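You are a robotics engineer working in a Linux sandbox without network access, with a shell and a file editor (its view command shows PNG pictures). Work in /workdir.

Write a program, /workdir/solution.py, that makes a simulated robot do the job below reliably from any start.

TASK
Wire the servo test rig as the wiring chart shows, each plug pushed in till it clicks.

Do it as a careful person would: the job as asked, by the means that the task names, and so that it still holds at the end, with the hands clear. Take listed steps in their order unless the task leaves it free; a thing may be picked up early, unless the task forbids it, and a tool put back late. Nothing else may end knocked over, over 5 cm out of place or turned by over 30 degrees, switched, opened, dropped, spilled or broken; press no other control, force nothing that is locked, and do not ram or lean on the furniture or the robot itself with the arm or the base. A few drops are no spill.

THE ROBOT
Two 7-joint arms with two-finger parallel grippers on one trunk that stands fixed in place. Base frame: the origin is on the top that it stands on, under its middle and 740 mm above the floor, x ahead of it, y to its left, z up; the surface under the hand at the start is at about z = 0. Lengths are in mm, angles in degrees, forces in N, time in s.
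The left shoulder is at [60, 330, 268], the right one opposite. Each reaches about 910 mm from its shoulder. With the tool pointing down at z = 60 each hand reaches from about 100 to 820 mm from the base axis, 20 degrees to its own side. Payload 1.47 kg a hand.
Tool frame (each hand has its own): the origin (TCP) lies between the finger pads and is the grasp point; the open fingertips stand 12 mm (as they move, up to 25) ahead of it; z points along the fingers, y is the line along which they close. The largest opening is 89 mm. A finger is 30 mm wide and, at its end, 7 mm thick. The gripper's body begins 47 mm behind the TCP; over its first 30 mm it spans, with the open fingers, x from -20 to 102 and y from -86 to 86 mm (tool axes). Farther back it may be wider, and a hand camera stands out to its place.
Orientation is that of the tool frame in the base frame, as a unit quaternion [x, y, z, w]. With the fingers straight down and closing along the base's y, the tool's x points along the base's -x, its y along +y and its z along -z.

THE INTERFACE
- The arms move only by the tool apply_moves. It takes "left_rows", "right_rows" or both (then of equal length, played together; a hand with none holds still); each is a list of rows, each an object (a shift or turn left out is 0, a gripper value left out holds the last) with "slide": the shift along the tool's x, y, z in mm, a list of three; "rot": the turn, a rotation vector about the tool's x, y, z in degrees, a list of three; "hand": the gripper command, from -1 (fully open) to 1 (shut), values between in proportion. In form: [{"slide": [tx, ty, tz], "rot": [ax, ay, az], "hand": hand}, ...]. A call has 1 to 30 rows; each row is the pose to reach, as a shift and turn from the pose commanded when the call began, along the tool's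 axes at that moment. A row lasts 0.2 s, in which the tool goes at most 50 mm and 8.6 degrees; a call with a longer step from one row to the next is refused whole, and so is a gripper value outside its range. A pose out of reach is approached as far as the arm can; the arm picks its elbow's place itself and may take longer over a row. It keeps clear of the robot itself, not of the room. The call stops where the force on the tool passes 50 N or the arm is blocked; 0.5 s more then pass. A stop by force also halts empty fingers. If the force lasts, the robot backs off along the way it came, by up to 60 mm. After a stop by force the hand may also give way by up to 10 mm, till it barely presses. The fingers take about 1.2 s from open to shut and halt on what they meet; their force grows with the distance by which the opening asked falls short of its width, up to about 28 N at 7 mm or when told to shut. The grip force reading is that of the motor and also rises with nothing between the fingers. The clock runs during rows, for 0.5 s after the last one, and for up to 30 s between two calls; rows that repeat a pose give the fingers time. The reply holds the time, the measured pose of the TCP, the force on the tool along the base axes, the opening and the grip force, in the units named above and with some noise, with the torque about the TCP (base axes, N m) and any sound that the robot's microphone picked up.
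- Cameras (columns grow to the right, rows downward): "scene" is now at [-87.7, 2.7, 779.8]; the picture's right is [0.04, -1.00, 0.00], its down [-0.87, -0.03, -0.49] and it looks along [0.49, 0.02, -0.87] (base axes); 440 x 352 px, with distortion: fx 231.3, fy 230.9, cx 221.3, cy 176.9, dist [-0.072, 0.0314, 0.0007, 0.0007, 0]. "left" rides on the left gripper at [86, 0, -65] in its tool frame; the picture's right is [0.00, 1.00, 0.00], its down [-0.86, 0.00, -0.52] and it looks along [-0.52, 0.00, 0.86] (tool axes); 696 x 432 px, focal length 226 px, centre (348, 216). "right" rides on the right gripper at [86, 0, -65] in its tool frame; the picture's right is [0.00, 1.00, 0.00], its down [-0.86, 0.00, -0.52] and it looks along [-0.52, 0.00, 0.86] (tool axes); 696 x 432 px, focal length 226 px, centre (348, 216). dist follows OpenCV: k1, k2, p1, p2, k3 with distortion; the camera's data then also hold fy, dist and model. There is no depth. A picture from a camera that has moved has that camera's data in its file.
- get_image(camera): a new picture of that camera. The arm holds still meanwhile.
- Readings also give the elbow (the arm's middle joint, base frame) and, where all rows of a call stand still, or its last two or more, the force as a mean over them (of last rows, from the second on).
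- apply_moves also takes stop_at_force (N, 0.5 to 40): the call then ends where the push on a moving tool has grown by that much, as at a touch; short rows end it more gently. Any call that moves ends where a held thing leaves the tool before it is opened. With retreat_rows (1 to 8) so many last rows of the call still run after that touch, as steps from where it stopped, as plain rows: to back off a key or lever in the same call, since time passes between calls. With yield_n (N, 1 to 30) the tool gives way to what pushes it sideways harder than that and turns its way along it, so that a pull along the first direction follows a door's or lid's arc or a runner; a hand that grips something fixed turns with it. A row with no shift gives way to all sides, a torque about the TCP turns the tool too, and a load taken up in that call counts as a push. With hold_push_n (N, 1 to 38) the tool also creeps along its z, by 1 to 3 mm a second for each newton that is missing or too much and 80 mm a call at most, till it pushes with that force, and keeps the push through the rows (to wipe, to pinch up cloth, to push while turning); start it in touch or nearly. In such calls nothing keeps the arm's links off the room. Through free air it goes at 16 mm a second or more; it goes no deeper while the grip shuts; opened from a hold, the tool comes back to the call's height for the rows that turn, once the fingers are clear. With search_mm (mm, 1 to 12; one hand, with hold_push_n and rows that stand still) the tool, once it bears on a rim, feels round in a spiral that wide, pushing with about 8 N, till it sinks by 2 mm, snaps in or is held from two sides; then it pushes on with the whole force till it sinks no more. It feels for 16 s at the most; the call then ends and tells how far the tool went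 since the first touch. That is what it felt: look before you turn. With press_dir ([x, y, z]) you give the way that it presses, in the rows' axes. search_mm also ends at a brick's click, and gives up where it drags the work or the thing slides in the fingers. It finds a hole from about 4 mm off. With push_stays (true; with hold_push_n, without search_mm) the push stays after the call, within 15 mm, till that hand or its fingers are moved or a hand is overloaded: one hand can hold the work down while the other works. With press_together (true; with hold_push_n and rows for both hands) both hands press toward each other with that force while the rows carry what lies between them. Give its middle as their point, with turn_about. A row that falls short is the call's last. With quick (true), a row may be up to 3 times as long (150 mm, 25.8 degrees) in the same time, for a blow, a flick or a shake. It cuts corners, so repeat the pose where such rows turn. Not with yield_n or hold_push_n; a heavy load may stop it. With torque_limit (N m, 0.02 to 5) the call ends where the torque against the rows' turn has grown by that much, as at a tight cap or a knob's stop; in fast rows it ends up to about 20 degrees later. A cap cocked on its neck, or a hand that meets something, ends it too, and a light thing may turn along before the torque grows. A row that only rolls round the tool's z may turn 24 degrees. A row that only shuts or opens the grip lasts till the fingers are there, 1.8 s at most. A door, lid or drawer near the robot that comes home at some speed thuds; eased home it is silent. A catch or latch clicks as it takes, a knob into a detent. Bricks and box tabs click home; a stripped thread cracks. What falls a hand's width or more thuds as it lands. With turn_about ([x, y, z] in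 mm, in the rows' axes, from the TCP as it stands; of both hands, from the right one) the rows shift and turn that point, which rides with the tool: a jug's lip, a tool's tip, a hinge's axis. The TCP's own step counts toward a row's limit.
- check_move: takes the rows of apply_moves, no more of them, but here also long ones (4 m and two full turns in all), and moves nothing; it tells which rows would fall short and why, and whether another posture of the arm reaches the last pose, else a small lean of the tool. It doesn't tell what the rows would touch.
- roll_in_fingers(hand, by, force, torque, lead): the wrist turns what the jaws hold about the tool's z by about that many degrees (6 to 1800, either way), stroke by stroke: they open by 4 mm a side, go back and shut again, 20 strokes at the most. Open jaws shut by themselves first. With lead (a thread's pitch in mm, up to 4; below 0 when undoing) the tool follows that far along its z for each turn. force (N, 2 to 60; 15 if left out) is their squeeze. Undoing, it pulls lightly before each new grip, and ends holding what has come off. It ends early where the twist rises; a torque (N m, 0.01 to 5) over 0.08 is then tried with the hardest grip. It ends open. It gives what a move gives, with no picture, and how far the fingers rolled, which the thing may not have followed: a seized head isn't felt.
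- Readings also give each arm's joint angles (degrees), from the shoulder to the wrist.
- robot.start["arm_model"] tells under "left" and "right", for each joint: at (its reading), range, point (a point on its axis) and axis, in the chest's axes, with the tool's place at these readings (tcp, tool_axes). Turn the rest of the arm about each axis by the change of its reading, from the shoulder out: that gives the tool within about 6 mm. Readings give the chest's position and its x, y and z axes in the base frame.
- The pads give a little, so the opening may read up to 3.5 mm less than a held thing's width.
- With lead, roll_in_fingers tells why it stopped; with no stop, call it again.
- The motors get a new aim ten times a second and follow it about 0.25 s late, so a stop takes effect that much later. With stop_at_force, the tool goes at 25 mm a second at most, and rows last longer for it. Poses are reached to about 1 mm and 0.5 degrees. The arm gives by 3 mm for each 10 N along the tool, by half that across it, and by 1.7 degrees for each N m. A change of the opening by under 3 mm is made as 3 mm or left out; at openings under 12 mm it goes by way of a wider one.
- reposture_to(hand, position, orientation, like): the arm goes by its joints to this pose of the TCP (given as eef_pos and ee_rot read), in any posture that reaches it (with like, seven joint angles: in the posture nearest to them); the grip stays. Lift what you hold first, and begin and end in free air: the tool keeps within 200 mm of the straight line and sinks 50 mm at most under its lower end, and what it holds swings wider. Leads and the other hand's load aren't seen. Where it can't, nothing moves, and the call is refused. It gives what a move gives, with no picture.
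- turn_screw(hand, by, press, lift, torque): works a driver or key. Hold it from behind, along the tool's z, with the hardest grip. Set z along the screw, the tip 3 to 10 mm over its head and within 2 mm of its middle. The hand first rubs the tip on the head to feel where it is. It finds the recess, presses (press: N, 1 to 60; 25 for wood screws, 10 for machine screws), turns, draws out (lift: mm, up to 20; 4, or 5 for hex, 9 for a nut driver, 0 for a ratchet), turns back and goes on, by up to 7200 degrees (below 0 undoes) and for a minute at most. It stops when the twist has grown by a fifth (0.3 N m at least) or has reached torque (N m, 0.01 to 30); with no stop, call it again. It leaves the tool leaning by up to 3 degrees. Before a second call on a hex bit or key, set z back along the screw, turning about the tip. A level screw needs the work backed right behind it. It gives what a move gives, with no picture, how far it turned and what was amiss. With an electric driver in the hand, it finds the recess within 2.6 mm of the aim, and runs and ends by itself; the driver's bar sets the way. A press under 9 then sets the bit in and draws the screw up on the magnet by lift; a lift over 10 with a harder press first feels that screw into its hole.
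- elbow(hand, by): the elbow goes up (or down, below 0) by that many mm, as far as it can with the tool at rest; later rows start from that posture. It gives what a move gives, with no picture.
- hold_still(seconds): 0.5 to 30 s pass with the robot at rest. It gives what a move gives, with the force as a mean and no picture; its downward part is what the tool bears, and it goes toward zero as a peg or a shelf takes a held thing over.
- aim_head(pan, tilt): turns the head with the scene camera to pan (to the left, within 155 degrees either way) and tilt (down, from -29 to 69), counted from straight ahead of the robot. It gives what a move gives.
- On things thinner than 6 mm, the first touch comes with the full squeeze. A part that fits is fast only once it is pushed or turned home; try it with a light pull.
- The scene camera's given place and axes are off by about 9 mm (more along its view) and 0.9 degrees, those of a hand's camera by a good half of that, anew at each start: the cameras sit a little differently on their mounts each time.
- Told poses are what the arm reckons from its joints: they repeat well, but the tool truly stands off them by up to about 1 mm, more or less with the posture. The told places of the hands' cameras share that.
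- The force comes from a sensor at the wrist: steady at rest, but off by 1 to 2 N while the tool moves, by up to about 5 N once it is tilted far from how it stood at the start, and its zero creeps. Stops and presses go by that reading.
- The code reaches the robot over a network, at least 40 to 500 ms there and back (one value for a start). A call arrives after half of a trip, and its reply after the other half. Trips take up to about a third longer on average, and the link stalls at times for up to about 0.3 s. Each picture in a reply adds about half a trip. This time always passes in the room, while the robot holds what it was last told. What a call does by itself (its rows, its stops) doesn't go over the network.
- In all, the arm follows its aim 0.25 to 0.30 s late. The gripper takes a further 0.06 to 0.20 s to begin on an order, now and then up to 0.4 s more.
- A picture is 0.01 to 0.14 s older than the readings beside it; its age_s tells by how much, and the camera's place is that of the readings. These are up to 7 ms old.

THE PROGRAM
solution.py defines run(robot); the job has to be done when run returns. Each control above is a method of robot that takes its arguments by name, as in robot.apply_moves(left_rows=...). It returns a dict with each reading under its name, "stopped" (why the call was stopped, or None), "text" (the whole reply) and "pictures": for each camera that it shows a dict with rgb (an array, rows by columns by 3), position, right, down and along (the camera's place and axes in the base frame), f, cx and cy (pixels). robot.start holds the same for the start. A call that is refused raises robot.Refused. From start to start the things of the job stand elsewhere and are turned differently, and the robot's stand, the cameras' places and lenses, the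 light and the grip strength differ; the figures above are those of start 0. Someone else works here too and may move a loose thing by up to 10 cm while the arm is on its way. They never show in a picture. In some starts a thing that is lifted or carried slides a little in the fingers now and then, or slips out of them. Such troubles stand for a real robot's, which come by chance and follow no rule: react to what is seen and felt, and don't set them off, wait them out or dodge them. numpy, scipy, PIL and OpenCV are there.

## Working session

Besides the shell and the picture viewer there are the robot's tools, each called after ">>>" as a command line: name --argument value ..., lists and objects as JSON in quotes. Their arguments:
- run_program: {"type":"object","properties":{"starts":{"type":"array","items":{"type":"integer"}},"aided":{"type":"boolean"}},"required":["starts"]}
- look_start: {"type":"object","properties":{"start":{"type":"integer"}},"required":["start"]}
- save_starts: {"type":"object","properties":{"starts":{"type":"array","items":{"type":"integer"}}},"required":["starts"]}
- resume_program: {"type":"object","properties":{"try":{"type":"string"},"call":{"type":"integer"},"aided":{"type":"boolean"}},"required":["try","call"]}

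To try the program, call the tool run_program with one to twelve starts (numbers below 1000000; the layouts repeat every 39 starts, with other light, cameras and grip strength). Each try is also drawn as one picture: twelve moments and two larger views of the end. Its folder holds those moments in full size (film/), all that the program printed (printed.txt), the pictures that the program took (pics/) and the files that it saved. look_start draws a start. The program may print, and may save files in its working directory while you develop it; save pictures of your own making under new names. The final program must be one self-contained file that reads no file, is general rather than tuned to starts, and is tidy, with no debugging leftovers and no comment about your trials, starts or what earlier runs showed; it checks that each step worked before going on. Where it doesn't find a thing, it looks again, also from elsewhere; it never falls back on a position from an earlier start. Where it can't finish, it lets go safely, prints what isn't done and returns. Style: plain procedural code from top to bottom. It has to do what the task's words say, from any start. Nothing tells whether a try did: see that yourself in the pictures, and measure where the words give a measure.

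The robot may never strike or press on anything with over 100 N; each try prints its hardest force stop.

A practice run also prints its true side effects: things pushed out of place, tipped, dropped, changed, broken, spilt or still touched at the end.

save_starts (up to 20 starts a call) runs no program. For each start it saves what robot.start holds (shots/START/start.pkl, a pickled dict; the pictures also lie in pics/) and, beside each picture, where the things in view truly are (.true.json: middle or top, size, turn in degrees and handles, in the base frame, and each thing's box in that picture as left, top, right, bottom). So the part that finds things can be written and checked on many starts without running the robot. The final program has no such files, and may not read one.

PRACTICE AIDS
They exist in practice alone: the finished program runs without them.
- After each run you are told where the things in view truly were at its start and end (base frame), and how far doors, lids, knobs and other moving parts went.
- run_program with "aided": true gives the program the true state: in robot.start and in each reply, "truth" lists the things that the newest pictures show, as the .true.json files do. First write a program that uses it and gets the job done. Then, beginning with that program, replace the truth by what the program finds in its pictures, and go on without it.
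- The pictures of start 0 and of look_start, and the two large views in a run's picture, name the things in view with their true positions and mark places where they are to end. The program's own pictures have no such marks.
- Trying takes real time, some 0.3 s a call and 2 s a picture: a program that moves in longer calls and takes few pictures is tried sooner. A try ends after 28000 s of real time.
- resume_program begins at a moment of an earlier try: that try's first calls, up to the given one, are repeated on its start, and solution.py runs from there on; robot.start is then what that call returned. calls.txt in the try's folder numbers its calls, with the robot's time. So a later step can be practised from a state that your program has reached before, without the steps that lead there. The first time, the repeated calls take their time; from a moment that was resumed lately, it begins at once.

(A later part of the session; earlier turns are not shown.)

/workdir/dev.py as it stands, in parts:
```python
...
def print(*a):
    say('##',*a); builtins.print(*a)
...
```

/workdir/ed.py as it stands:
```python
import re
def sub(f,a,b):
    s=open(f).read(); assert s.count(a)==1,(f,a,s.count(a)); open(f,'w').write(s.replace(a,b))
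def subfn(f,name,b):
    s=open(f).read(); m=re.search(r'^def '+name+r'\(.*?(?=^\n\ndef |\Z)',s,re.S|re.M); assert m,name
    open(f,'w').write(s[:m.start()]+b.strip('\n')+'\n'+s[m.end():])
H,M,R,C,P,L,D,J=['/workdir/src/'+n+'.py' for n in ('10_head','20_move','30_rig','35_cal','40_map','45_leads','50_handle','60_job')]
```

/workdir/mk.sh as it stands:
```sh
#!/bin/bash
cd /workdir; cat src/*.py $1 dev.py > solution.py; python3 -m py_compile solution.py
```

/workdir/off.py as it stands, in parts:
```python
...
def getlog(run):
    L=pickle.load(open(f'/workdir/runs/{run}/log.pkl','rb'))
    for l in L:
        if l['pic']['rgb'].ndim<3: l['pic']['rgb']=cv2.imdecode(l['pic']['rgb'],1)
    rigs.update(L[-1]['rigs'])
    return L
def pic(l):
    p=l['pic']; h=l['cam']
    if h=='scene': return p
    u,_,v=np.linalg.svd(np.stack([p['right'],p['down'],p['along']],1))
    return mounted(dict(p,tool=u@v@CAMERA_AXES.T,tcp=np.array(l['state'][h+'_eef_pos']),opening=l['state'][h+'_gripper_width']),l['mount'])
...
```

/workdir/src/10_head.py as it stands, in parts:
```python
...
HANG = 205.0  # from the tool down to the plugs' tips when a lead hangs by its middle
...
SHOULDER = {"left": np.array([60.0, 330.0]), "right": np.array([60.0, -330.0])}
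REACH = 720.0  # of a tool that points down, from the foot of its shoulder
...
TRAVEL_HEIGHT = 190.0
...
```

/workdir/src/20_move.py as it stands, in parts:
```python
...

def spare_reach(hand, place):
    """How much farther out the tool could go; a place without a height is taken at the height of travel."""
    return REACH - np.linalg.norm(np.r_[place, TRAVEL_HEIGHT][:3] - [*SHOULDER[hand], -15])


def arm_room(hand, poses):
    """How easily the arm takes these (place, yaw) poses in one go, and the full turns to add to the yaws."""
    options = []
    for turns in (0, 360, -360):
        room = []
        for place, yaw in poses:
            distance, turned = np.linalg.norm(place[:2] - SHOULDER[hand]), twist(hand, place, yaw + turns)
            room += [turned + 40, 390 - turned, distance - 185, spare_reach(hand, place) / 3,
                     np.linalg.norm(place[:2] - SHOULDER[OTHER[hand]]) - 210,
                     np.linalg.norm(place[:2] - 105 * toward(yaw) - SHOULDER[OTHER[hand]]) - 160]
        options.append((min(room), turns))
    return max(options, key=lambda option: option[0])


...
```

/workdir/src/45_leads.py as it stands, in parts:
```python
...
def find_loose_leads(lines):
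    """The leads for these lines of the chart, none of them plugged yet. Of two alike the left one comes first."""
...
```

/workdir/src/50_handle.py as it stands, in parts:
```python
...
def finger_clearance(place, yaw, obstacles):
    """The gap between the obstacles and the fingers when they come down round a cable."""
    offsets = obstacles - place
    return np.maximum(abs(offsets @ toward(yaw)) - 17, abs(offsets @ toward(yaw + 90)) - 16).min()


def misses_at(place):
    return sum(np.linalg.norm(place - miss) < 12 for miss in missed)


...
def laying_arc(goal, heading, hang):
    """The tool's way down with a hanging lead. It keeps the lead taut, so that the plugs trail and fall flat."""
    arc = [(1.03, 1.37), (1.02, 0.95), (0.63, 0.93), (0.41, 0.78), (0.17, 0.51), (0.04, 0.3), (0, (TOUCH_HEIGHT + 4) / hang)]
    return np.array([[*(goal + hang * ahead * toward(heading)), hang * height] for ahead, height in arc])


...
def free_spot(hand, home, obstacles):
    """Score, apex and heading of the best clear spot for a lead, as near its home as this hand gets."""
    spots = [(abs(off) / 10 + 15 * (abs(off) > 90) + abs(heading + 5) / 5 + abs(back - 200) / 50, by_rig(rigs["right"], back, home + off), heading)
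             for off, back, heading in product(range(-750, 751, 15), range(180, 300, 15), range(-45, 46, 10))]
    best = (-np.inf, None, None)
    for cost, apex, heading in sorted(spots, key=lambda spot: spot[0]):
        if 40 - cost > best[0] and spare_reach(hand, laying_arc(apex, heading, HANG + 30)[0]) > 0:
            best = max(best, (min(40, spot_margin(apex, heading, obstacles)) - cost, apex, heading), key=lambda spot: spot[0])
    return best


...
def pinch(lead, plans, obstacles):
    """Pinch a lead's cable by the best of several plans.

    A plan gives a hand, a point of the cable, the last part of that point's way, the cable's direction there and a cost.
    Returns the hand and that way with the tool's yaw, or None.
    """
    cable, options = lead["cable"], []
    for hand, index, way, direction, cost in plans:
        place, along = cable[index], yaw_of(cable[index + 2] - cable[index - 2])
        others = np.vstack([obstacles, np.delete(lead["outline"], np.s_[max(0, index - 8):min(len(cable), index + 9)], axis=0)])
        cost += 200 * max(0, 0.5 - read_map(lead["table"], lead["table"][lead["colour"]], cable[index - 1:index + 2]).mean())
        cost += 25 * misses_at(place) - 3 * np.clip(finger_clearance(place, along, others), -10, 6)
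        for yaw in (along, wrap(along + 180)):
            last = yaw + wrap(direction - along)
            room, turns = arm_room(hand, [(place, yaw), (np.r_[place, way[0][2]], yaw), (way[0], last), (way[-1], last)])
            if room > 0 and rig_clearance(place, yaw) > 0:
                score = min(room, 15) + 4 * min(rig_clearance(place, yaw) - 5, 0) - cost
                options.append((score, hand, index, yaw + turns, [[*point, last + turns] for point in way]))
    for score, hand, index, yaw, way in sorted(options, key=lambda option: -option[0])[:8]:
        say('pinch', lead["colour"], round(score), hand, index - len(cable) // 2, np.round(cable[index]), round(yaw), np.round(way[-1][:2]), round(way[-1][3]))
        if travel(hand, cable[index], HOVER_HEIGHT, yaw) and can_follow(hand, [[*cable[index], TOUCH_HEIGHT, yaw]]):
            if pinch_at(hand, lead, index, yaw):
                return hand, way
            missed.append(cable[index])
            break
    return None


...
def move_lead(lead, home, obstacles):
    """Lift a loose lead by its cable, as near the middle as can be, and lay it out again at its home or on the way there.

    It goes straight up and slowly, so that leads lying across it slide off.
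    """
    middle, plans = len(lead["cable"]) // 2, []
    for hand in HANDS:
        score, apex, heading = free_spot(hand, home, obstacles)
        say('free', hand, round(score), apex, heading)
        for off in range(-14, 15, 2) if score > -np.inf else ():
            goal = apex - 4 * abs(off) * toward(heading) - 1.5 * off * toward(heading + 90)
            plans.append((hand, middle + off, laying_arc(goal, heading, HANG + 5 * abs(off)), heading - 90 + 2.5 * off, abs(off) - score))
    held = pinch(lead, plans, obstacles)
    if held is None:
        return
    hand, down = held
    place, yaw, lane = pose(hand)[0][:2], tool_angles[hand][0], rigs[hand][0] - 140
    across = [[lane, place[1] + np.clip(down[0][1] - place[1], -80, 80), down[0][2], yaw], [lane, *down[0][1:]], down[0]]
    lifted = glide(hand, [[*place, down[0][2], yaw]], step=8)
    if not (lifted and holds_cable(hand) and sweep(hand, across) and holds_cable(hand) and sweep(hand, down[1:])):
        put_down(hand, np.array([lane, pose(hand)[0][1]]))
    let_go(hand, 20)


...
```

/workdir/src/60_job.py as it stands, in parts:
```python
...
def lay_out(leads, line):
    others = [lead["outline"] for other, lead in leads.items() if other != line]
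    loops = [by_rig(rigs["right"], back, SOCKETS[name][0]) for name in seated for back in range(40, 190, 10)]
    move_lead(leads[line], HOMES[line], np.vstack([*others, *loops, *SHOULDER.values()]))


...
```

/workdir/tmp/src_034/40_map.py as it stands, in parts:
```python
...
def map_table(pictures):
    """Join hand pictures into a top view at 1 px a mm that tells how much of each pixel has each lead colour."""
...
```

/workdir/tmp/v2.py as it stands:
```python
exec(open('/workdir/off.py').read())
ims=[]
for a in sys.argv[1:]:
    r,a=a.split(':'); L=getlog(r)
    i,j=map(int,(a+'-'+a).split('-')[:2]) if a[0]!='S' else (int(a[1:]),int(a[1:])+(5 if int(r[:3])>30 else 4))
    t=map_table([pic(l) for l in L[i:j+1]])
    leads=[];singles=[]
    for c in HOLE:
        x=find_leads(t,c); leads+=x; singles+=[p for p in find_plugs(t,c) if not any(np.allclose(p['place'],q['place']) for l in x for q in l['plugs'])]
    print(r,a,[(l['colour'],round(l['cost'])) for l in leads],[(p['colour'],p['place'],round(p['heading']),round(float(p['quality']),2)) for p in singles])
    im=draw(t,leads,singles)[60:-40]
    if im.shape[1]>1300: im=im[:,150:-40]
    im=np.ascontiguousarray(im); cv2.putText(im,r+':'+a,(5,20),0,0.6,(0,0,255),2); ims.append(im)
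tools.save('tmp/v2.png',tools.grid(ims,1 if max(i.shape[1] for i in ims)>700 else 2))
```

```bash
cd /workdir; python3 ev.py '037_*' | cut -c1-220 | head -150
```

```text
== 037_start1093
S20 (5,5) 
  pinch yellow 69 right 2 [ 222 -134] -83 [ 240 -617] -90 @25 S27 (5,8) 
  pinch yellow 69 right 2 [195 27] -83 [ 240 -482] -90 @32 S34 (5,3) 
  stop IN [339 247] h27 l c60 @39 ok 
  battery OUT [305 318] h49 l c79 @42 ok S46 (4,3) 
  stop OUT [357 125] h-3 l c66 @51 ok 
  controller POWER [352  45] h-23 l c51 @54 ok S58 (3,2) 
  controller CAMERA [ 310 -133] h-21 l c95 @63 ok 
  camera USB [ 291 -194] h-78 r c87 @66 ok S70 (2,2) 
  controller BUS [ 398 -447] h-9 r c67 @75 ok 
  shoulder IN [ 301 -240] h-69 r c78 @78 ok S82 (1,2) 
  shoulder OUT [ 397 -577] h-8 r c198 @87 ok 
  elbow IN [ 311 -431] h-67 r c84 @90 ok 
  ## All ten plugs have clicked home.
== 037_start1094
S20 (5,5) 
  pinch yellow 71 right 0 [ 228 -140] -95 [ 247 -615] -95 @25 S27 (5,7) 
  pinch yellow 71 right 0 [231 136] -94 [ 247 -495] -85 @32 S34 (5,9) 
  stop IN [349 257] h-23 l c55 @39 ok 
  battery OUT [385 323] h22 l c19 @42 ok S46 (4,9) 
  stop OUT [329  49] h10 l c87 @51 ok 
  controller POWER [351 -21] h-44 l c37 @54 ok S58 (3,9) 
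  controller CAMERA [ 355 -251] h-1 r c71 @63 ok 
  camera USB [ 321 -188] h-67 r c58 @66 ok S70 (2,8) 
  controller BUS [ 393 -430] h5 r c51 @75 ok 
  shoulder IN [ 308 -237] h-68 r c71 @78 ok S82 (1,8) 
  shoulder OUT [ 400 -576] h-3 r c198 @87 ok 
  elbow IN [ 297 -396] h-66 r c82 @90 ok 
  ## All ten plugs have clicked home.
== 037_start1095
S20 (5,4) 
  pinch yellow 71 right 0 [236 -85] -90 [ 248 -615] -95 @25 S27 (5,4) 
  pinch yellow 71 right 0 [141 12] -78 [ 248 -480] -95 @32 S34 (5,5) 
  stop IN [327 242] h-10 l c89 @39 ok 
  battery OUT [349 318] h33 l c46 @42 ok S46 (4,4) 
  stop OUT [356 136] h7 l c63 @51 ok 
  controller POWER [361  58] h-14 l c51 @54 ok S58 (3,5) 
  controller CAMERA [ 313 -193] h-13 l c100 @63 ok 
  camera USB [ 294 -187] h-74 r c84 @66 ok S70 (2,4) 
  controller BUS [ 404 -444] h-6 r c64 @75 ok 
  shoulder IN [ 308 -241] h-70 r c71 @78 ok S82 (1,4) 
  shoulder OUT [ 402 -587] h-9 r c207 @87 ok 
  elbow IN [ 321 -422] h-65 r c76 @90 ok 
  ## All ten plugs have clicked home.
== 037_start1096
S20 (5,5) 
  pinch yellow 71 right 0 [228 -66] -91 [ 248 -515] -95 @25 S27 (5,9) 
  pinch yellow 29 right -4 [232 145] -110 [ 248 -387] -105 @32 
   !#146 follow<glide<lower<pinch_at r 233.7 144.3 29.1 yaw -110 F0.4 -0.3 1.4 ['stopped in row 4 (right hand): the force on the tool changed by as much as was asked'] S34 (5,10) 
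  pinch yellow 29 right 0 [228 125] -89 [ 263 -395] -95 @39 
   !#186 follow<glide<lower<pinch_at r 229.4 124.6 28.9 yaw -89 F0.6 0.2 1.5 ['stopped in row 5 (right hand): the force on the tool changed by as much as was asked'] S41 (5,9) 
  pinch yellow 12 right 4 [233 105] -66 [ 247 -399] -85 @46 close 0.74 [0.5 0.2 3. ] 
   !#226 follow<glide<lower<pinch_at r 233.2 105.2 29.0 yaw -65 F-0.2 -0.4 1.8 ['stopped in row 6 (right hand): the force on the tool changed by as much as was asked'] S48 (5,9) 
  pinch yellow 3 right -4 [232 143] -111 [ 248 -387] -105 @53 
   !#266 follow<glide<lower<pinch_at r 233.4 142.8 29.2 yaw -110 F-0.1 -0.6 1.3 ['stopped in row 5 (right hand): the force on the tool changed by as much as was asked'] S55 (5,9) 
  pinch yellow -2 right 0 [228 123] -93 [ 263 -395] -95 @60 
   !#306 follow<glide<lower<pinch_at r 229.5 124.1 29.4 yaw -92 F0.7 -0.3 1.4 ['stopped in row 3 (right hand): the force on the tool changed by as much as was asked'] S62 (5,9) 
  pinch yellow -6 right 8 [246 90] -29 [ 230 -404] -75 @67 close 0.68 [0. 0. 3.] 
   !#346 follow<glide<lower<pinch_at r 247.5 90.9 29.5 yaw -29 F0.1 -1.0 2.5 ['stopped in row 6 (right hand): the force on the tool changed by as much as was asked'] S69 (5,8) 
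  pinch yellow -13 right 4 [233 103] -59 [ 247 -399] -85 @74 
   !#386 follow<glide<lower<pinch_at r 233.5 103.9 28.9 yaw -58 F0.6 -0.5 1.7 ['stopped in row 5 (right hand): the force on the tool changed by as much as was asked'] S76 (5,10) 
  stop IN [346 298] h-6 l c75 @81 ok 
  battery OUT [357 379] h14 l c55 @84 ok S88 (4,10) 
  stop OUT [392 146] h-6 l c29 @93 ok 
  controller POWER [399  72] h-24 l c4 @96 ok S100 (3,9) 
  controller CAMERA [ 344 -135] h-3 l c80 @105 ok 
  camera USB [320 -90] h-68 r c60 @108 ok S112 (2,8) 
  shoulder IN [389 109] h7 r c30 @117 HEARD#635heard: pop 
   !#635 follow<glide<carry<plug_in r 383.5 -68.4 85.2 yaw 0 F0.2 0.0 -0.5 ['heard: pop'] ok 
  controller BUS [358 123] h54 l c25 @120 ok S124 (1,9) 
  shoulder OUT [ 403 -484] h-11 r c203 @129 ok 
  elbow IN [ 315 -321] h-65 r c82 @132 ok gapsNone,1.5@138 S143 
  pinch black 14 left -13 [330 -9] 182 [256 128] 180 @148 close 0.95 [-15.3 4.4 24. ] WIDTH#803:2.4 HEARD#807heard: pop 
   !#807 follow<glide<rise<let_go l 257.1 128.0 107.8 yaw 179 F0.1 1.1 1.7 ['heard: pop'] gapsNone,None@150 S151 (1,7) S157 (0,0) 
  pinch black 6 right 0 [209 100] -269 [ 188 -175] -95 @162 gapsNone,None@164 S165 (0,0) S171 (1,13) 
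  controller CAMERA [345 -97] h10 l c72 @176 push#949[4.5,0.1,7.3] push#955[5.5,-0.1,9.0] push#961[4.7,0.7,6.6] 
   !#965 follow<glide<put_down<plug_in l 332.7 122.9 33.1 yaw -2 F0.7 1.4 2.2 ['stopped in row 4 (left hand): the force on the tool changed by as much as was asked'] gapsNone,None@181 S182 (1,6) S188 (0,0) 
  pinch black 6 right 0 [209 23] -261 [ 188 -175] -95 @193 gapsNone,None@195 S196 (1,6) S202 (1,4) 
  pinch black 51 right -2 [ 188 -178] -90 [ 180 -171] -100 @207 gapsNone,None@209 S210 (1,5) S216 (1,5) 
  controller CAMERA [ 270 -254] h-79 r c109 @221 ok 
  camera USB [313 -93] h-90 r c68 @224 WIDTH#1198:18.0 ok 
  ## All ten plugs have clicked home.
== 037_start1097
S20 (5,8) 
  pinch yellow 69 right 2 [ 238 -201] -53 [ 242 -617] -90 @25 S27 (5,11) 
  pinch yellow 71 right 0 [227 163] -105 [ 249 -480] -95 @32 S34 (5,11) 
  stop IN [328 240] h-20 l c76 @39 ok 
  battery OUT [361 313] h28 l c36 @42 ok S46 (4,11) 
  stop OUT [347  47] h-6 l c72 @51 ok 
  controller POWER [347 -26] h-48 l c38 @54 ok S58 (3,10) 
  controller CAMERA [ 330 -230] h-33 r c65 @63 ok 
  camera USB [ 307 -193] h-72 r c72 @66 ok S70 (2,11) 
  controller BUS [ 401 -428] h2 r c51 @75 ok 
  shoulder IN [ 308 -234] h-67 r c72 @78 ok S82 (1,10) 
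  shoulder OUT [ 403 -587] h-10 r c207 @87 ok 
  elbow IN [ 316 -428] h-64 r c83 @90 ok 
  ## All ten plugs have clicked home.
== 037_start1098
S20 (5,24) 
  pinch yellow 71 right 0 [ 201 -110] -108 [ 247 -615] -95 @25 S27 (5,27) 
  pinch yellow 71 right 0 [220 123] -105 [ 248 -480] -95 @32 S34 (5,27) 
  stop IN [345 236] h-2 l c80 @39 ok 
  battery OUT [351 314] h28 l c49 @42 ok S46 (4,27) 
  stop OUT [268  51] h-71 r c111 @51 
   !#254 follow<glide<lower<grasp r 266.4 55.2 38.8 yaw -72 F-0.2 -0.7 1.4 ['stopped in row 3 (right hand): the force on the tool changed by as much as was asked'] gapsNone,None@53 S54 (4,28) 
  pinch red 66 left -6 [211 195] 157 [165 31] 250 @59 gapsNone,None@61 S62 (4,27) 
  stop OUT [306  88] h13 l c107 @67 ok 
  controller POWER [335   4] h-39 l c57 @70 ok S74 (3,27) 
  controller CAMERA [ 366 -263] h12 r c48 @79 ok 
  camera USB [ 334 -184] h-59 r c47 @82 ok S86 (2,28) 
  controller BUS [ 399 -429] h0 r c52 @91 ok 
  shoulder IN [ 305 -236] h-68 r c74 @94 ok S98 (1,27) 
  shoulder OUT [ 401 -579] h-7 r c199 @103 ok 
  elbow IN [ 319 -429] h-65 r c77 @106 ok 
  ## All ten plugs have clicked home.
== 037_start1114
S20 (5,6) 
  pinch yellow 71 right 0 [169 18] -95 [ 248 -515] -95 @25 S27 (5,6) S33 (5,6) S39 (5,6) S45 (5,5) S51 (5,6) S57 (5,6) S63 (5,5) S69 (5,6) 
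  stop IN [379 333] h13 l c34 @74 ok 
  battery OUT [358 409] h25 l c45 @77 ok S81 (4,6) 
  pinch red 58 left -12 [237 234] 99 [142 142] 235 @86 close 1.16 [-1.9 -1. 9. ] gapsNone,None@88 S89 (4,10) 
  stop OUT [252 203] h25 l c150 @94 WIDTH#422:18.0 ok 
  controller POWER [318 104] h-50 l c67 @97 ok S101 (3,4) 
  controller CAMERA [ 398 -143] h-12 l c16 @106 ok 
  camera USB [337 -85] h-62 r c43 @109 ok S113 (2,4) 
  shoulder IN [332 206] h-6 l c89 @118 ok 
  controller BUS [353 193] h57 l c29 @121 push#592[6.3,-0.1,2.3] push#598[5.2,0.3,2.2] ok S127 (1,3) 
  shoulder OUT [ 403 -482] h-11 r c201 @132 ok 
  elbow IN [ 313 -324] h-69 r c80 @135 ok 
  ## All ten plugs have clicked home.
== 037_start1131
S20 (5,16) 
  pinch yellow 71 right 0 [230 -68] -100 [ 246 -565] -95 @25 S27 (5,16) S33 (5,17) S39 (5,16) S45 (5,17) S51 (5,16) S57 (5,16) S63 (5,16) S69 (5,16) 
  battery OUT [263 332] h40 l c128 @74 LIMIT#319 ok 
  stop IN [355 255] h-2 l c71 @77 
   !#334 follow<glide<lower<grasp l 350.5 256.1 39.3 yaw -2 F0.1 -0.2 1.0 ['stopped in row 3 (left hand): the force on the tool changed by as much as was asked'] gaps0.5,None@79 
  pinch red 28 left -29 [309 256] 172 [323 237] 180 @80 
   !#353 follow<glide<lower<pinch_at l 309.6 256.8 30.2 yaw 172 F0.3 -0.4 1.2 ['stopped in row 4 (left hand): the force on the tool changed by as much as was asked'] gaps1.0,None@82 
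  pinch red 22 left -22 [282 263] 160 [293 237] 180 @83 close 0.86 [-5.3 4.7 21. ] WIDTH#374:5.5 gaps1.0,None@85 
  pinch red 18 left -18 [264 271] 150 [273 237] 180 @86 WIDTH#396:5.5 gaps1.0,None@88 
  pinch red 8 left -14 [247 280] 139 [253 237] 180 @89 WIDTH#418:4.8 gaps1.0,None@91 
  stop IN [356 241] h-10 l c61 @92 
   !#437 follow<glide<lower<grasp l 351.3 241.5 39.6 yaw -8 F0.0 -0.4 0.9 ['stopped in row 3 (left hand): the force on the tool changed by as much as was asked'] gaps1.0,None@94 
  pinch red 3 left -28 [310 250] 165 [323 237] 180 @95 
   !#456 follow<glide<lower<pinch_at l 311.7 249.9 30.1 yaw 165 F0.2 -0.2 2.1 ['stopped in row 4 (left hand): the force on the tool changed by as much as was asked'] gaps1.0,None@97 
  pinch red -2 left 1 [264 346] 30 [279 301] 75 @98 gaps1.0,None@100 
  pinch red 28 left -28 [373 230] -8 [323 237] 0 @101 
   !#499 follow<glide<lower<pinch_at l 373.2 230.3 39.8 yaw -7 F0.0 0.3 1.0 ['stopped in row 3 (left hand): the force on the tool changed by as much as was asked'] gaps1.0,None@103 
  stop IN [418 224] h-6 l c3 @104 ok S108 (4,6) 
```

```bash
cd /workdir && grep '^free' runs/037_start1131/log.txt | head -6;  grep '^free' runs/037_start1114/log.txt | head -4; grep '^free' runs/037_start1096/log.txt | head -4; python3 tmp/v2.py 037_start1096:S27 037_start1114:S27 037_start1131:S27
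```

```text
free left -39 [157.72937898 -54.63383131] -5
free right 38 [ 246.34113244 -564.87686864] -5
free left -17 [ 231.87186071 -369.83676975] 45
free right 38 [ 246.70852125 -429.87736855] -5
free left -17 [ 231.87186071 -369.83676975] 45
free right 38 [ 246.70852125 -429.87736855] -5
free left -30 [187.80371944 -34.76911246] 5
free right 38 [ 247.77856707 -514.77225584] -5
free left -11 [ 232.78642718 -364.77147004] 45
free right 30 [ 262.78564113 -379.77304203] -5
free left -26 [188.09143536 -34.90207677] -5
free right 38 [ 248.43712964 -514.85873854] -5
free left -11 [ 248.32909532 -364.85877745] 45
free right 31 [ 263.35069829 -394.84796623] -5
037_start1096 S27 [('red', 2), ('red', 2), ('black', 2), ('yellow', 5), ('yellow', 9)] []
037_start1114 S27 [('red', 2), ('red', 3), ('black', 2), ('yellow', 6), ('yellow', 2)] []
037_start1131 S27 [('red', 4), ('red', 3), ('black', 2), ('yellow', 16), ('yellow', 6)] []
```

View /workdir/tmp/v2.png

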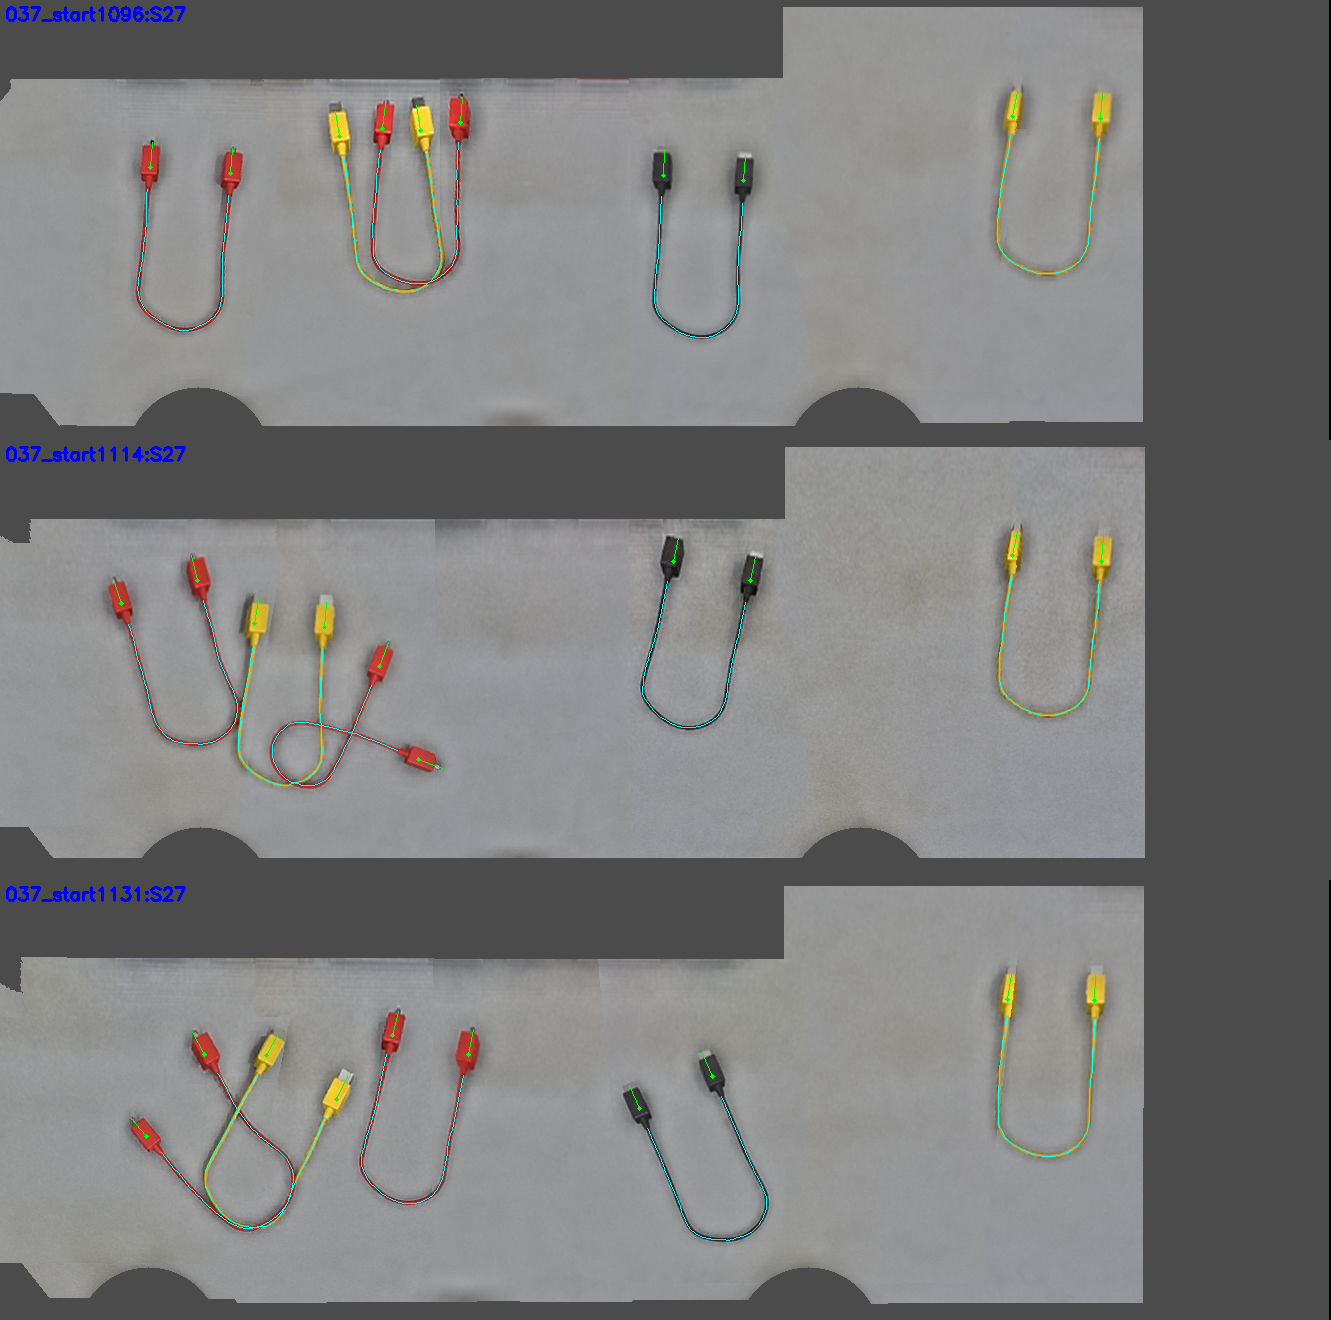

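```bash
cd /workdir && cat > tmp/e3.py <<'E'
exec(open('ed.py').read())
sub(D,'''and spare_reach(hand, laying_arc(apex, heading, HANG + 30)[0]) > 0:''','''and arm_room(hand, [(point, heading + 90) for point in laying_arc(apex, heading, HANG + 50)[::6]])[0] > 3:''')
sub(D,'''        cost += 25 * misses_at(place) - 3 * np.clip(finger_clearance(place, along, others), -10, 6)''','''        cost += 40 * misses_at(place) + np.interp(finger_clearance(place, along, others), [-4, 0, 6], [120, 18, 0])''')
sub(D,'''range(-14, 15, 2) if score''','''range(-18, 19) if score''')
sub(D,'''heading - 90 + 2.5 * off, abs(off) - score))''','''heading - 90 + 2.5 * off, off ** 2 / 10 - score))''')
sub(M,'''def spare_reach(hand, place):
    """How much farther out the tool could go; a place without a height is taken at the height of travel."""
    return REACH - np.linalg.norm(np.r_[place, TRAVEL_HEIGHT][:3] - [*SHOULDER[hand], -15])


''','')
sub(M,'''            room += [turned + 40, 390 - turned, distance - 185, spare_reach(hand, place) / 3,''','''            height = place[2] if len(place) == 3 else TRAVEL_HEIGHT
            room += [turned + 40, 390 - turned, distance - 185, (REACH - np.hypot(distance, height + 15)) / 3,''')
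E
python3 tmp/e3.py; cat > tmp/p1.py <<'E'
exec(open('/workdir/off.py').read())
import builtins
travel=lambda *a:False
for a in sys.argv[1:]:
    r,i,line=a.split(':'); L=getlog(r); i=int(i); line=int(line)
    t=map_table([pic(l) for l in L[i:i+6]])
    survey=lambda shift:t
    say=lambda *a:None
    leads=find_loose_leads(range(5)); n=[0]
    def say(*a):
        n[0]+=1
        if n[0]<7: print('  ',*a)
    print(a); t0=time.time(); lay_out(leads,line); print(time.time()-t0)
E
python3 tmp/p1.py 037_start1096:27:3 037_start1114:27:3 037_start1131:27:3 037_start1093:20:4 037_start1093:27:3
```

```text
037_start1096:27:3
   free left -12 [188.1 -34.9] -5
   free right 31 [ 263.4 -394.8] -5
   pinch yellow -22 left -10 [250. 168.] 211 [150. -16.] 240
   pinch yellow -22 left -10 [250. 168.] 31 [150. -16.] 60
   pinch yellow -22 left -9 [246. 165.] 218 [153. -18.] 242
   pinch yellow -22 left -9 [246. 165.] 38 [153. -18.] 62
1.2571966648101807
037_start1114:27:3
   free left -14 [187.8 -19.8] -5
   free right 30 [ 262.8 -379.8] -5
   pinch yellow -58 left 13 [214. 209.] 1 [134. -35.] -62
   pinch yellow -58 left 13 [214. 209.] 181 [134. -35.] 118
   pinch yellow -61 left 12 [209. 208.] -2 [138. -34.] -65
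   pinch yellow -61 left 12 [209. 208.] 178 [138. -34.] 115
0.9752330780029297
037_start1131:27:3
   free left -26 [157.7 -54.6] -5
   free right 38 [ 246.7 -429.9] -5
   pinch yellow -36 left -15 [246. 265.] 151 [100. -27.] 228
   pinch yellow -36 left -15 [246. 265.] -29 [100. -27.] 48
   pinch yellow -36 left -16 [251. 262.] 151 [ 96. -25.] 225
   pinch yellow -36 left -16 [251. 262.] -29 [ 96. -25.] 45
1.0632452964782715
037_start1093:20:4
   free left -63 [217.3 -59.3] -5
   free right 38 [ 248.4 -614.2] -5
   pinch yellow 53 right 1 [ 222. -129.] -89 [ 244. -615.] -92
   pinch yellow 53 right 1 [ 222. -129.] -269 [ 244. -615.] -272
   pinch yellow 53 right 2 [ 222. -134.] -83 [ 240. -617.] -90
   pinch yellow 53 right 2 [ 222. -134.] -263 [ 240. -617.] -270
1.538045883178711
037_start1093:27:3
   free left -35 [187.2 -14.4] -15
   free right 38 [ 248.1 -479.2] -5
   pinch yellow 53 right 1 [195.  32.] -91 [ 244. -480.] -92
   pinch yellow 53 right 1 [195.  32.] -271 [ 244. -480.] -272
   pinch yellow 53 right 2 [195.  27.] -83 [ 240. -482.] -90
   pinch yellow 53 right 2 [195.  27.] -263 [ 240. -482.] -270
1.1617710590362549
```

```bash
cd /workdir && cat > tmp/e4.py <<'E'
exec(open('ed.py').read())
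sub(D,'''            plans.append((hand, middle + off''','''            goal[0] = max(goal[0], 140)
            plans.append((hand, middle + off''')
E
python3 tmp/e4.py; python3 tmp/p1.py 037_start1096:27:3 037_start1114:27:3 037_start1131:27:3 | grep -v free | awk 'NR%6==1||NR%6==2'; ./mk.sh
```

```text
037_start1096:27:3
   pinch yellow -22 left -10 [250. 168.] 211 [150. -16.] 240
037_start1114:27:3
   pinch yellow -58 left 13 [214. 209.] 1 [140. -35.] -62
037_start1131:27:3
   pinch yellow -36 left -15 [246. 265.] 151 [140. -27.] 228
```

>>> run_program --starts '[1170,1153,1135,1099,1100,1103]'

```text
start 1170: the program ran to its end; ended at 2167 s after 1216 calls; force stops 0; side effects: none; picture: runs/038_start1170/film.png
truly, at the start (base frame, mm): power lead middle [257.0, 71.0, 3.0]; power plug middle [363.0, 88.0, 7.0], turned -103.0 degrees; power plug middle [345.0, 10.0, 7.0], turned -103.0 degrees; bus lead middle [233.0, 224.0, 4.0]; bus plug middle [343.0, 212.0, 8.0], turned -119.0 degrees; bus plug middle [301.0, 143.0, 7.0], turned -117.0 degrees; camera lead middle [216.0, -237.0, 3.0]; camera plug middle [291.0, -160.0, 7.0], turned -66.0 degrees; camera plug middle [323.0, -234.0, 7.0], turned -66.0 degrees; power lead middle [228.0, 240.0, 5.0]; power plug middle [262.0, 333.0, 7.0], turned -50.0 degrees; power plug middle [344.0, 275.0, 7.0], turned -60.0 degrees; bus lead middle [290.0, -72.0, 3.0]; bus plug middle [394.0, -42.0, 7.0], turned -96.0 degrees; bus plug middle [387.0, -122.0, 7.0], turned -96.0 degrees; wiring chart middle [625.0, 50.0, 133.0], turned -90.0 degrees
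truly, at the end (base frame, mm): power lead middle [331.0, 158.0, 20.0]; power plug middle [429.0, 196.0, 36.0], turned -90.0 degrees; power plug middle [429.0, 123.0, 36.0], turned -90.0 degrees; bus lead middle [373.0, 32.0, 32.0]; bus plug middle [398.0, 208.0, 19.0], turned -11.0 degrees; bus plug middle [430.0, -118.0, 36.0], turned -91.0 degrees; camera lead middle [334.0, 11.0, 18.0]; camera plug middle [429.0, 73.0, 36.0], turned -90.0 degrees; camera plug middle [428.0, -51.0, 36.0], turned -90.0 degrees; power lead middle [364.0, 234.0, 28.0]; power plug middle [428.0, 328.0, 36.0], turned -89.0 degrees; power plug middle [429.0, 243.0, 36.0], turned -88.0 degrees; bus lead middle [302.0, -567.0, 3.0]; bus plug middle [403.0, -531.0, 7.0], turned -98.0 degrees; bus plug middle [401.0, -621.0, 7.0], turned -94.0 degrees; spare wheel middle [360.0, -720.0, 13.0], turned 40.0 degrees
Stopped: no plug goes into controller BUS
Not plugged: controller BUS, shoulder OUT, elbow IN

start 1153: the program ran to its end; ended at 1223 s after 658 calls; force stops 0; side effects: none; picture: runs/038_start1153/film.png
truly, at the start (base frame, mm): power lead middle [234.0, 101.0, 4.0]; power plug middle [341.0, 149.0, 7.0], turned -82.0 degrees; power plug middle [322.0, 65.0, 7.0], turned -83.0 degrees; bus lead middle [236.0, 248.0, 3.0]; bus plug middle [338.0, 275.0, 7.0], turned -96.0 degrees; bus plug middle [335.0, 206.0, 7.0], turned -95.0 degrees; camera lead middle [292.0, -159.0, 3.0]; camera plug middle [398.0, -143.0, 7.0], turned -103.0 degrees; camera plug middle [379.0, -221.0, 7.0], turned -103.0 degrees; power lead middle [273.0, 341.0, 3.0]; power plug middle [356.0, 409.0, 7.0], turned -72.0 degrees; power plug middle [380.0, 332.0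, 7.0], turned -75.0 degrees; bus lead middle [228.0, 11.0, 4.0]; bus plug middle [325.0, 23.0, 7.0], turned -111.0 degrees; bus plug middle [323.0, -61.0, 7.0], turned -109.0 degrees; wiring chart middle [625.0, 102.0, 133.0], turned -88.0 degrees
truly, at the end (base frame, mm): power lead middle [332.0, 208.0, 19.0]; power plug middle [429.0, 246.0, 36.0], turned -89.0 degrees; power plug middle [429.0, 173.0, 36.0], turned -90.0 degrees; bus lead middle [334.0, 2.0, 21.0]; bus plug middle [430.0, 73.0, 36.0], turned -90.0 degrees; bus plug middle [430.0, -68.0, 36.0], turned -90.0 degrees; camera lead middle [333.0, 60.0, 18.0]; camera plug middle [429.0, 123.0, 36.0], turned -90.0 degrees; camera plug middle [428.0, -1.0, 36.0], turned -89.0 degrees; power lead middle [332.0, 335.0, 19.0]; power plug middle [429.0, 378.0, 36.0], turned -90.0 degrees; power plug middle [429.0, 294.0, 36.0], turned -90.0 degrees; bus lead middle [332.0, -148.0, 19.0]; bus plug middle [430.0, -112.0, 36.0], turned -90.0 degrees; bus plug middle [430.0, -185.0, 36.0], turned -90.0 degrees; spare wheel middle [360.0, -670.0, 13.0], turned 40.0 degrees
All ten plugs have clicked home.

start 1135: the program ran to its end; ended at 1050 s after 567 calls; force stops 0; side effects: none; picture: runs/038_start1135/film.png
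truly, at the start (base frame, mm): power lead middle [295.0, 112.0, 4.0]; power plug middle [391.0, 146.0, 7.0], turned -96.0 degrees; power plug middle [397.0, 68.0, 7.0], turned -94.0 degrees; bus lead middle [288.0, 133.0, 3.0]; bus plug middle [385.0, 190.0, 7.0], turned -80.0 degrees; bus plug middle [390.0, 109.0, 7.0], turned -79.0 degrees; camera lead middle [243.0, -169.0, 3.0]; camera plug middle [344.0, -135.0, 7.0], turned -94.0 degrees; camera plug middle [339.0, -215.0, 7.0], turned -94.0 degrees; power lead middle [251.0, 347.0, 3.0]; power plug middle [353.0, 378.0, 7.0], turned -95.0 degrees; power plug middle [346.0, 299.0, 7.0], turned -95.0 degrees; bus lead middle [289.0, -62.0, 3.0]; bus plug middle [387.0, -16.0, 7.0], turned -87.0 degrees; bus plug middle [392.0, -96.0, 7.0], turned -87.0 degrees; wiring chart middle [616.0, 97.0, 133.0], turned -90.0 degrees
truly, at the end (base frame, mm): power lead middle [332.0, 210.0, 19.0]; power plug middle [429.0, 246.0, 36.0], turned -90.0 degrees; power plug middle [429.0, 173.0, 36.0], turned -90.0 degrees; bus lead middle [335.0, 5.0, 21.0]; bus plug middle [430.0, 73.0, 36.0], turned -90.0 degrees; bus plug middle [430.0, -68.0, 36.0], turned -90.0 degrees; camera lead middle [333.0, 61.0, 19.0]; camera plug middle [428.0, 123.0, 36.0], turned -90.0 degrees; camera plug middle [429.0, -1.0, 36.0], turned -90.0 degrees; power lead middle [332.0, 335.0, 19.0]; power plug middle [429.0, 378.0, 36.0], turned -90.0 degrees; power plug middle [429.0, 294.0, 36.0], turned -90.0 degrees; bus lead middle [332.0, -149.0, 19.0]; bus plug middle [431.0, -112.0, 36.0], turned -90.0 degrees; bus plug middle [430.0, -185.0, 36.0], turned -90.0 degrees; spare wheel middle [360.0, -670.0, 13.0], turned 40.0 degrees
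All ten plugs have clicked home.

start 1099: the program ran to its end; ended at 1185 s after 620 calls; force stops 0; side effects: none; picture: runs/038_start1099/film.png
truly, at the start (base frame, mm): power lead middle [286.0, 82.0, 4.0]; power plug middle [396.0, 83.0, 7.0], turned -110.0 degrees; power plug middle [362.0, 12.0, 7.0], turned -110.0 degrees; bus lead middle [276.0, 136.0, 4.0]; bus plug middle [344.0, 222.0, 7.0], turned -59.0 degrees; bus plug middle [381.0, 153.0, 7.0], turned -59.0 degrees; camera lead middle [199.0, -142.0, 4.0]; camera plug middle [294.0, -92.0, 8.0], turned -85.0 degrees; camera plug middle [302.0, -172.0, 7.0], turned -84.0 degrees; power lead middle [242.0, 378.0, 3.0]; power plug middle [349.0, 379.0, 7.0], turned -112.0 degrees; power plug middle [319.0, 304.0, 7.0], turned -112.0 degrees; bus lead middle [284.0, -97.0, 3.0]; bus plug middle [386.0, -60.0, 7.0], turned -92.0 degrees; bus plug middle [384.0, -140.0, 7.0], turned -92.0 degrees; wiring chart middle [621.0, 46.0, 133.0], turned -92.0 degrees
truly, at the end (base frame, mm): power lead middle [332.0, 160.0, 19.0]; power plug middle [429.0, 196.0, 36.0], turned -90.0 degrees; power plug middle [429.0, 123.0, 36.0], turned -90.0 degrees; bus lead middle [335.0, -49.0, 21.0]; bus plug middle [430.0, 23.0, 36.0], turned -90.0 degrees; bus plug middle [430.0, -118.0, 36.0], turned -90.0 degrees; camera lead middle [333.0, 11.0, 18.0]; camera plug middle [428.0, 73.0, 36.0], turned -90.0 degrees; camera plug middle [429.0, -51.0, 36.0], turned -90.0 degrees; power lead middle [332.0, 286.0, 19.0]; power plug middle [429.0, 328.0, 37.0], turned -90.0 degrees; power plug middle [429.0, 244.0, 36.0], turned -90.0 degrees; bus lead middle [330.0, -202.0, 25.0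]; bus plug middle [430.0, -162.0, 36.0], turned -90.0 degrees; bus plug middle [430.0, -235.0, 36.0], turned -90.0 degrees; spare wheel middle [360.0, -720.0, 13.0], turned 40.0 degrees
All ten plugs have clicked home.

start 1100: the program ran to its end; ended at 869 s after 519 calls; force stops 0; side effects: none; picture: runs/038_start1100/film.png
truly, at the start (base frame, mm): power lead middle [252.0, 25.0, 3.0]; power plug middle [356.0, 45.0, 7.0], turned -102.0 degrees; power plug middle [343.0, -30.0, 7.0], turned -101.0 degrees; bus lead middle [227.0, 128.0, 3.0]; bus plug middle [330.0, 174.0, 7.0], turned -81.0 degrees; bus plug middle [324.0, 101.0, 7.0], turned -82.0 degrees; camera lead middle [247.0, -252.0, 3.0]; camera plug middle [344.0, -206.0, 7.0], turned -87.0 degrees; camera plug middle [348.0, -286.0, 7.0], turned -87.0 degrees; power lead middle [253.0, 262.0, 3.0]; power plug middle [353.0, 300.0, 7.0], turned -91.0 degrees; power plug middle [351.0, 220.0, 7.0], turned -91.0 degrees; bus lead middle [286.0, -129.0, 3.0]; bus plug middle [385.0, -86.0, 7.0], turned -89.0 degrees; bus plug middle [387.0, -166.0, 7.0], turned -89.0 degrees; wiring chart middle [625.0, 0.0, 133.0], turned -90.0 degrees
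truly, at the end (base frame, mm): power lead middle [332.0, 110.0, 19.0]; power plug middle [429.0, 146.0, 36.0], turned -90.0 degrees; power plug middle [429.0, 73.0, 36.0], turned -90.0 degrees; bus lead middle [334.0, -97.0, 21.0]; bus plug middle [430.0, -27.0, 36.0], turned -90.0 degrees; bus plug middle [430.0, -168.0, 36.0], turned -90.0 degrees; camera lead middle [333.0, -39.0, 18.0]; camera plug middle [428.0, 23.0, 36.0], turned -90.0 degrees; camera plug middle [428.0, -101.0, 36.0], turned -90.0 degrees; power lead middle [332.0, 236.0, 19.0]; power plug middle [429.0, 278.0, 36.0], turned -90.0 degrees; power plug middle [429.0, 194.0, 36.0], turned -90.0 degrees; bus lead middle [332.0, -248.0, 19.0]; bus plug middle [430.0, -212.0, 36.0], turned -90.0 degrees; bus plug middle [430.0, -285.0, 36.0], turned -90.0 degrees; spare wheel middle [360.0, -770.0, 13.0], turned 40.0 degrees
All ten plugs have clicked home.

start 1103: the program ran to its end; ended at 874 s after 519 calls; force stops 1, the hardest at 50 N; side effects: none; picture: runs/038_start1103/film.png
truly, at the start (base frame, mm): power lead middle [284.0, -11.0, 3.0]; power plug middle [390.0, -15.0, 7.0], turned -115.0 degrees; power plug middle [359.0, -89.0, 7.0], turned -114.0 degrees; bus lead middle [246.0, 66.0, 4.0]; bus plug middle [339.0, 109.0, 7.0], turned -91.0 degrees; bus plug middle [355.0, 28.0, 7.0], turned -92.0 degrees; camera lead middle [236.0, -342.0, 3.0]; camera plug middle [322.0, -277.0, 7.0], turned -75.0 degrees; camera plug middle [342.0, -355.0, 7.0], turned -75.0 degrees; power lead middle [200.0, 226.0, 3.0]; power plug middle [303.0, 253.0, 7.0], turned -98.0 degrees; power plug middle [293.0, 173.0, 7.0], turned -98.0 degrees; bus lead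 middle [282.0, -187.0, 3.0]; bus plug middle [384.0, -149.0, 7.0], turned -91.0 degrees; bus plug middle [382.0, -229.0, 7.0], turned -91.0 degrees; wiring chart middle [624.0, -60.0, 133.0], turned -92.0 degrees
truly, at the end (base frame, mm): power lead middle [332.0, 60.0, 19.0]; power plug middle [429.0, 96.0, 36.0], turned -90.0 degrees; power plug middle [429.0, 23.0, 36.0], turned -90.0 degrees; bus lead middle [334.0, -147.0, 21.0]; bus plug middle [430.0, -77.0, 36.0], turned -90.0 degrees; bus plug middle [430.0, -218.0, 36.0], turned -90.0 degrees; camera lead middle [333.0, -89.0, 18.0]; camera plug middle [428.0, -27.0, 36.0], turned -90.0 degrees; camera plug middle [429.0, -151.0, 36.0], turned -90.0 degrees; power lead middle [332.0, 186.0, 19.0]; power plug middle [429.0, 228.0, 36.0], turned -90.0 degrees; power plug middle [429.0, 144.0, 36.0], turned -90.0 degrees; bus lead middle [332.0, -298.0, 19.0]; bus plug middle [430.0, -262.0, 36.0], turned -90.0 degrees; bus plug middle [430.0, -335.0, 36.0], turned -90.0 degrees; spare wheel middle [360.0, -820.0, 13.0], turned 40.0 degrees
All ten plugs have clicked home.
```

```bash
cd /workdir; cat > evs.sh <<'E'
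#!/bin/bash
# story without the plain successful pushes
python3 /workdir/ev.py "$1" | grep -v -E '^  [a-z]+ [A-Z]+ \[[^]]*\] h-?[0-9]+ [lr] c[0-9]+ @[0-9]+ ok (S[0-9]+ \([0-9,]+\) )?$' | cut -c1-${2:-220}
E
chmod +x evs.sh; ./evs.sh '038_*' | head -120
```

```text
== 038_start1099
S31 (5,6) 
  pinch yellow 48 right -7 [238 -65] -131 [ 221 -552] -112 @36 S38 (5,5) 
  pinch yellow 37 right 8 [258 82] -2 [ 234 -461] -25 @43 S45 (5,4) 
  shoulder OUT [ 338 -465] h28 r c138 @98 gapsNone,None@100 S101 (1,2) 
  ## All ten plugs have clicked home.
== 038_start1100
S20 (5,8) 
  pinch yellow 53 right 0 [ 225 -132] -94 [ 249 -615] -95 @25 S27 (5,6) 
  pinch yellow 53 right 0 [166 124] -275 [ 249 -480] -275 @32 S34 (5,7) 
  ## All ten plugs have clicked home.
== 038_start1103
S20 (5,10) 
  pinch yellow 53 right 0 [ 223 -185] -95 [ 249 -665] -95 @25 S27 (5,9) 
  pinch yellow 53 right 0 [187 55] -77 [ 249 -530] -95 @32 S34 (5,4) 
  elbow IN [ 301 -447] h-65 r c79 @90 LIMIT#488 ok 
  ## All ten plugs have clicked home.
== 038_start1135
S20 (5,6) 
  pinch yellow 53 right 0 [229 -67] -89 [ 247 -515] -95 @25 S27 (5,6) 
  pinch yellow -20 left -11 [255 171] 204 [145 -15] 238 @32 S34 (5,8) 
  pinch yellow 47 right 0 [135 -65] -73 [ 262 -395] -95 @39 S41 (5,4) 
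  ## All ten plugs have clicked home.
== 038_start1153
S20 (5,6) 
  pinch yellow 53 right 0 [170 19] -92 [ 247 -515] -95 @25 S27 (5,4) 
  pinch yellow -42 left 14 [219 208] 6 [140 103] -30 @32 S34 (5,4) 
  pinch yellow -25 left 5 [113 136] 99 [143 130] 128 @39 S41 (5,4) 
  pinch yellow 33 right 5 [142 128] -230 [ 242 -385] -262 @46 S48 (5,4) 
  pinch red 54 left 0 [295 -57] 186 [188 120] 85 @65 gapsNone,None@67 S68 (4,3) 
  ## All ten plugs have clicked home.
== 038_start1170
S20 (5,16) 
  pinch yellow 53 right 0 [229 -68] -101 [ 247 -565] -95 @25 S27 (5,16) 
  pinch yellow -39 left -16 [246 264] 152 [140 -25] 225 @32 S34 (5,16) 
  pinch yellow -79 left -16 [246 264] 151 [141 -40] 225 @39 S41 (5,16) 
  pinch yellow -120 left -16 [246 265] 150 [140 -0] 215 @46 S48 (5,16) 
  pinch yellow -160 left -16 [246 265] 151 [141 -40] 225 @53 S55 (5,16) 
  pinch yellow -199 left -16 [246 265] 151 [141 -40] 225 @60 S62 (5,16) 
  pinch yellow -210 left 17 [212 186] -21 [140 -89] -52 @67 close 0.49 [0.4 0.9 3. ] S69 (5,16) 
  pinch yellow -229 left 12 [190 197] -28 [153 -84] -65 @74 close 0.44 [0.2 0.4 3. ] S76 (5,17) 
  stop IN [354 255] h-1 l c71 @84 
   !#417 follow<glide<lower<grasp l 350.2 255.1 39.3 yaw 0 F0.8 -0.7 0.2 ['stopped in row 4 (left hand): the force on the tool changed by as much as was asked'] gaps0.5,None@86 
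  pinch red 10 left -28 [310 256] 173 [322 237] 180 @87 
   !#436 follow<glide<lower<pinch_at l 309.9 255.2 32.2 yaw 172 F0.3 -0.5 -0.1 ['stopped in row 4 (left hand): the force on the tool changed by as much as was asked'] gaps1.0,None@89 
  pinch red 2 left -21 [272 267] 155 [282 237] 180 @90 close 0.94 [-4.1 1. 15. ] 
   !#456 follow<glide<lower<pinch_at l 268.7 267.8 27.7 yaw 155 F-0.1 -0.1 0.8 ['stopped in row 5 (left hand): the force on the tool changed by as much as was asked'] gaps0.5,None@92 
  pinch red -2 left -17 [255 278] 146 [262 237] 180 @93 WIDTH#477:5.7 gaps0.5,None@95 
  pinch red -20 left 1 [264 347] 29 [278 301] 76 @96 gaps1.0,None@98 
  shoulder IN [301 146] h-43 r c88 @132 ok S137 gapsNone,1.0@143 S146 gapsNone,0.5@152 S155 gapsNone,0.5@161 S164 gapsNone,1.0@170 S173 gapsNone,0.5@179 S182 gapsNone,0.5@188 S191 gapsNone,1.0@197 S200 gapsNone,0.5@206 S
  ## Stopped: no plug goes into controller BUS 
  ## Not plugged: controller BUS, shoulder OUT, elbow IN
```

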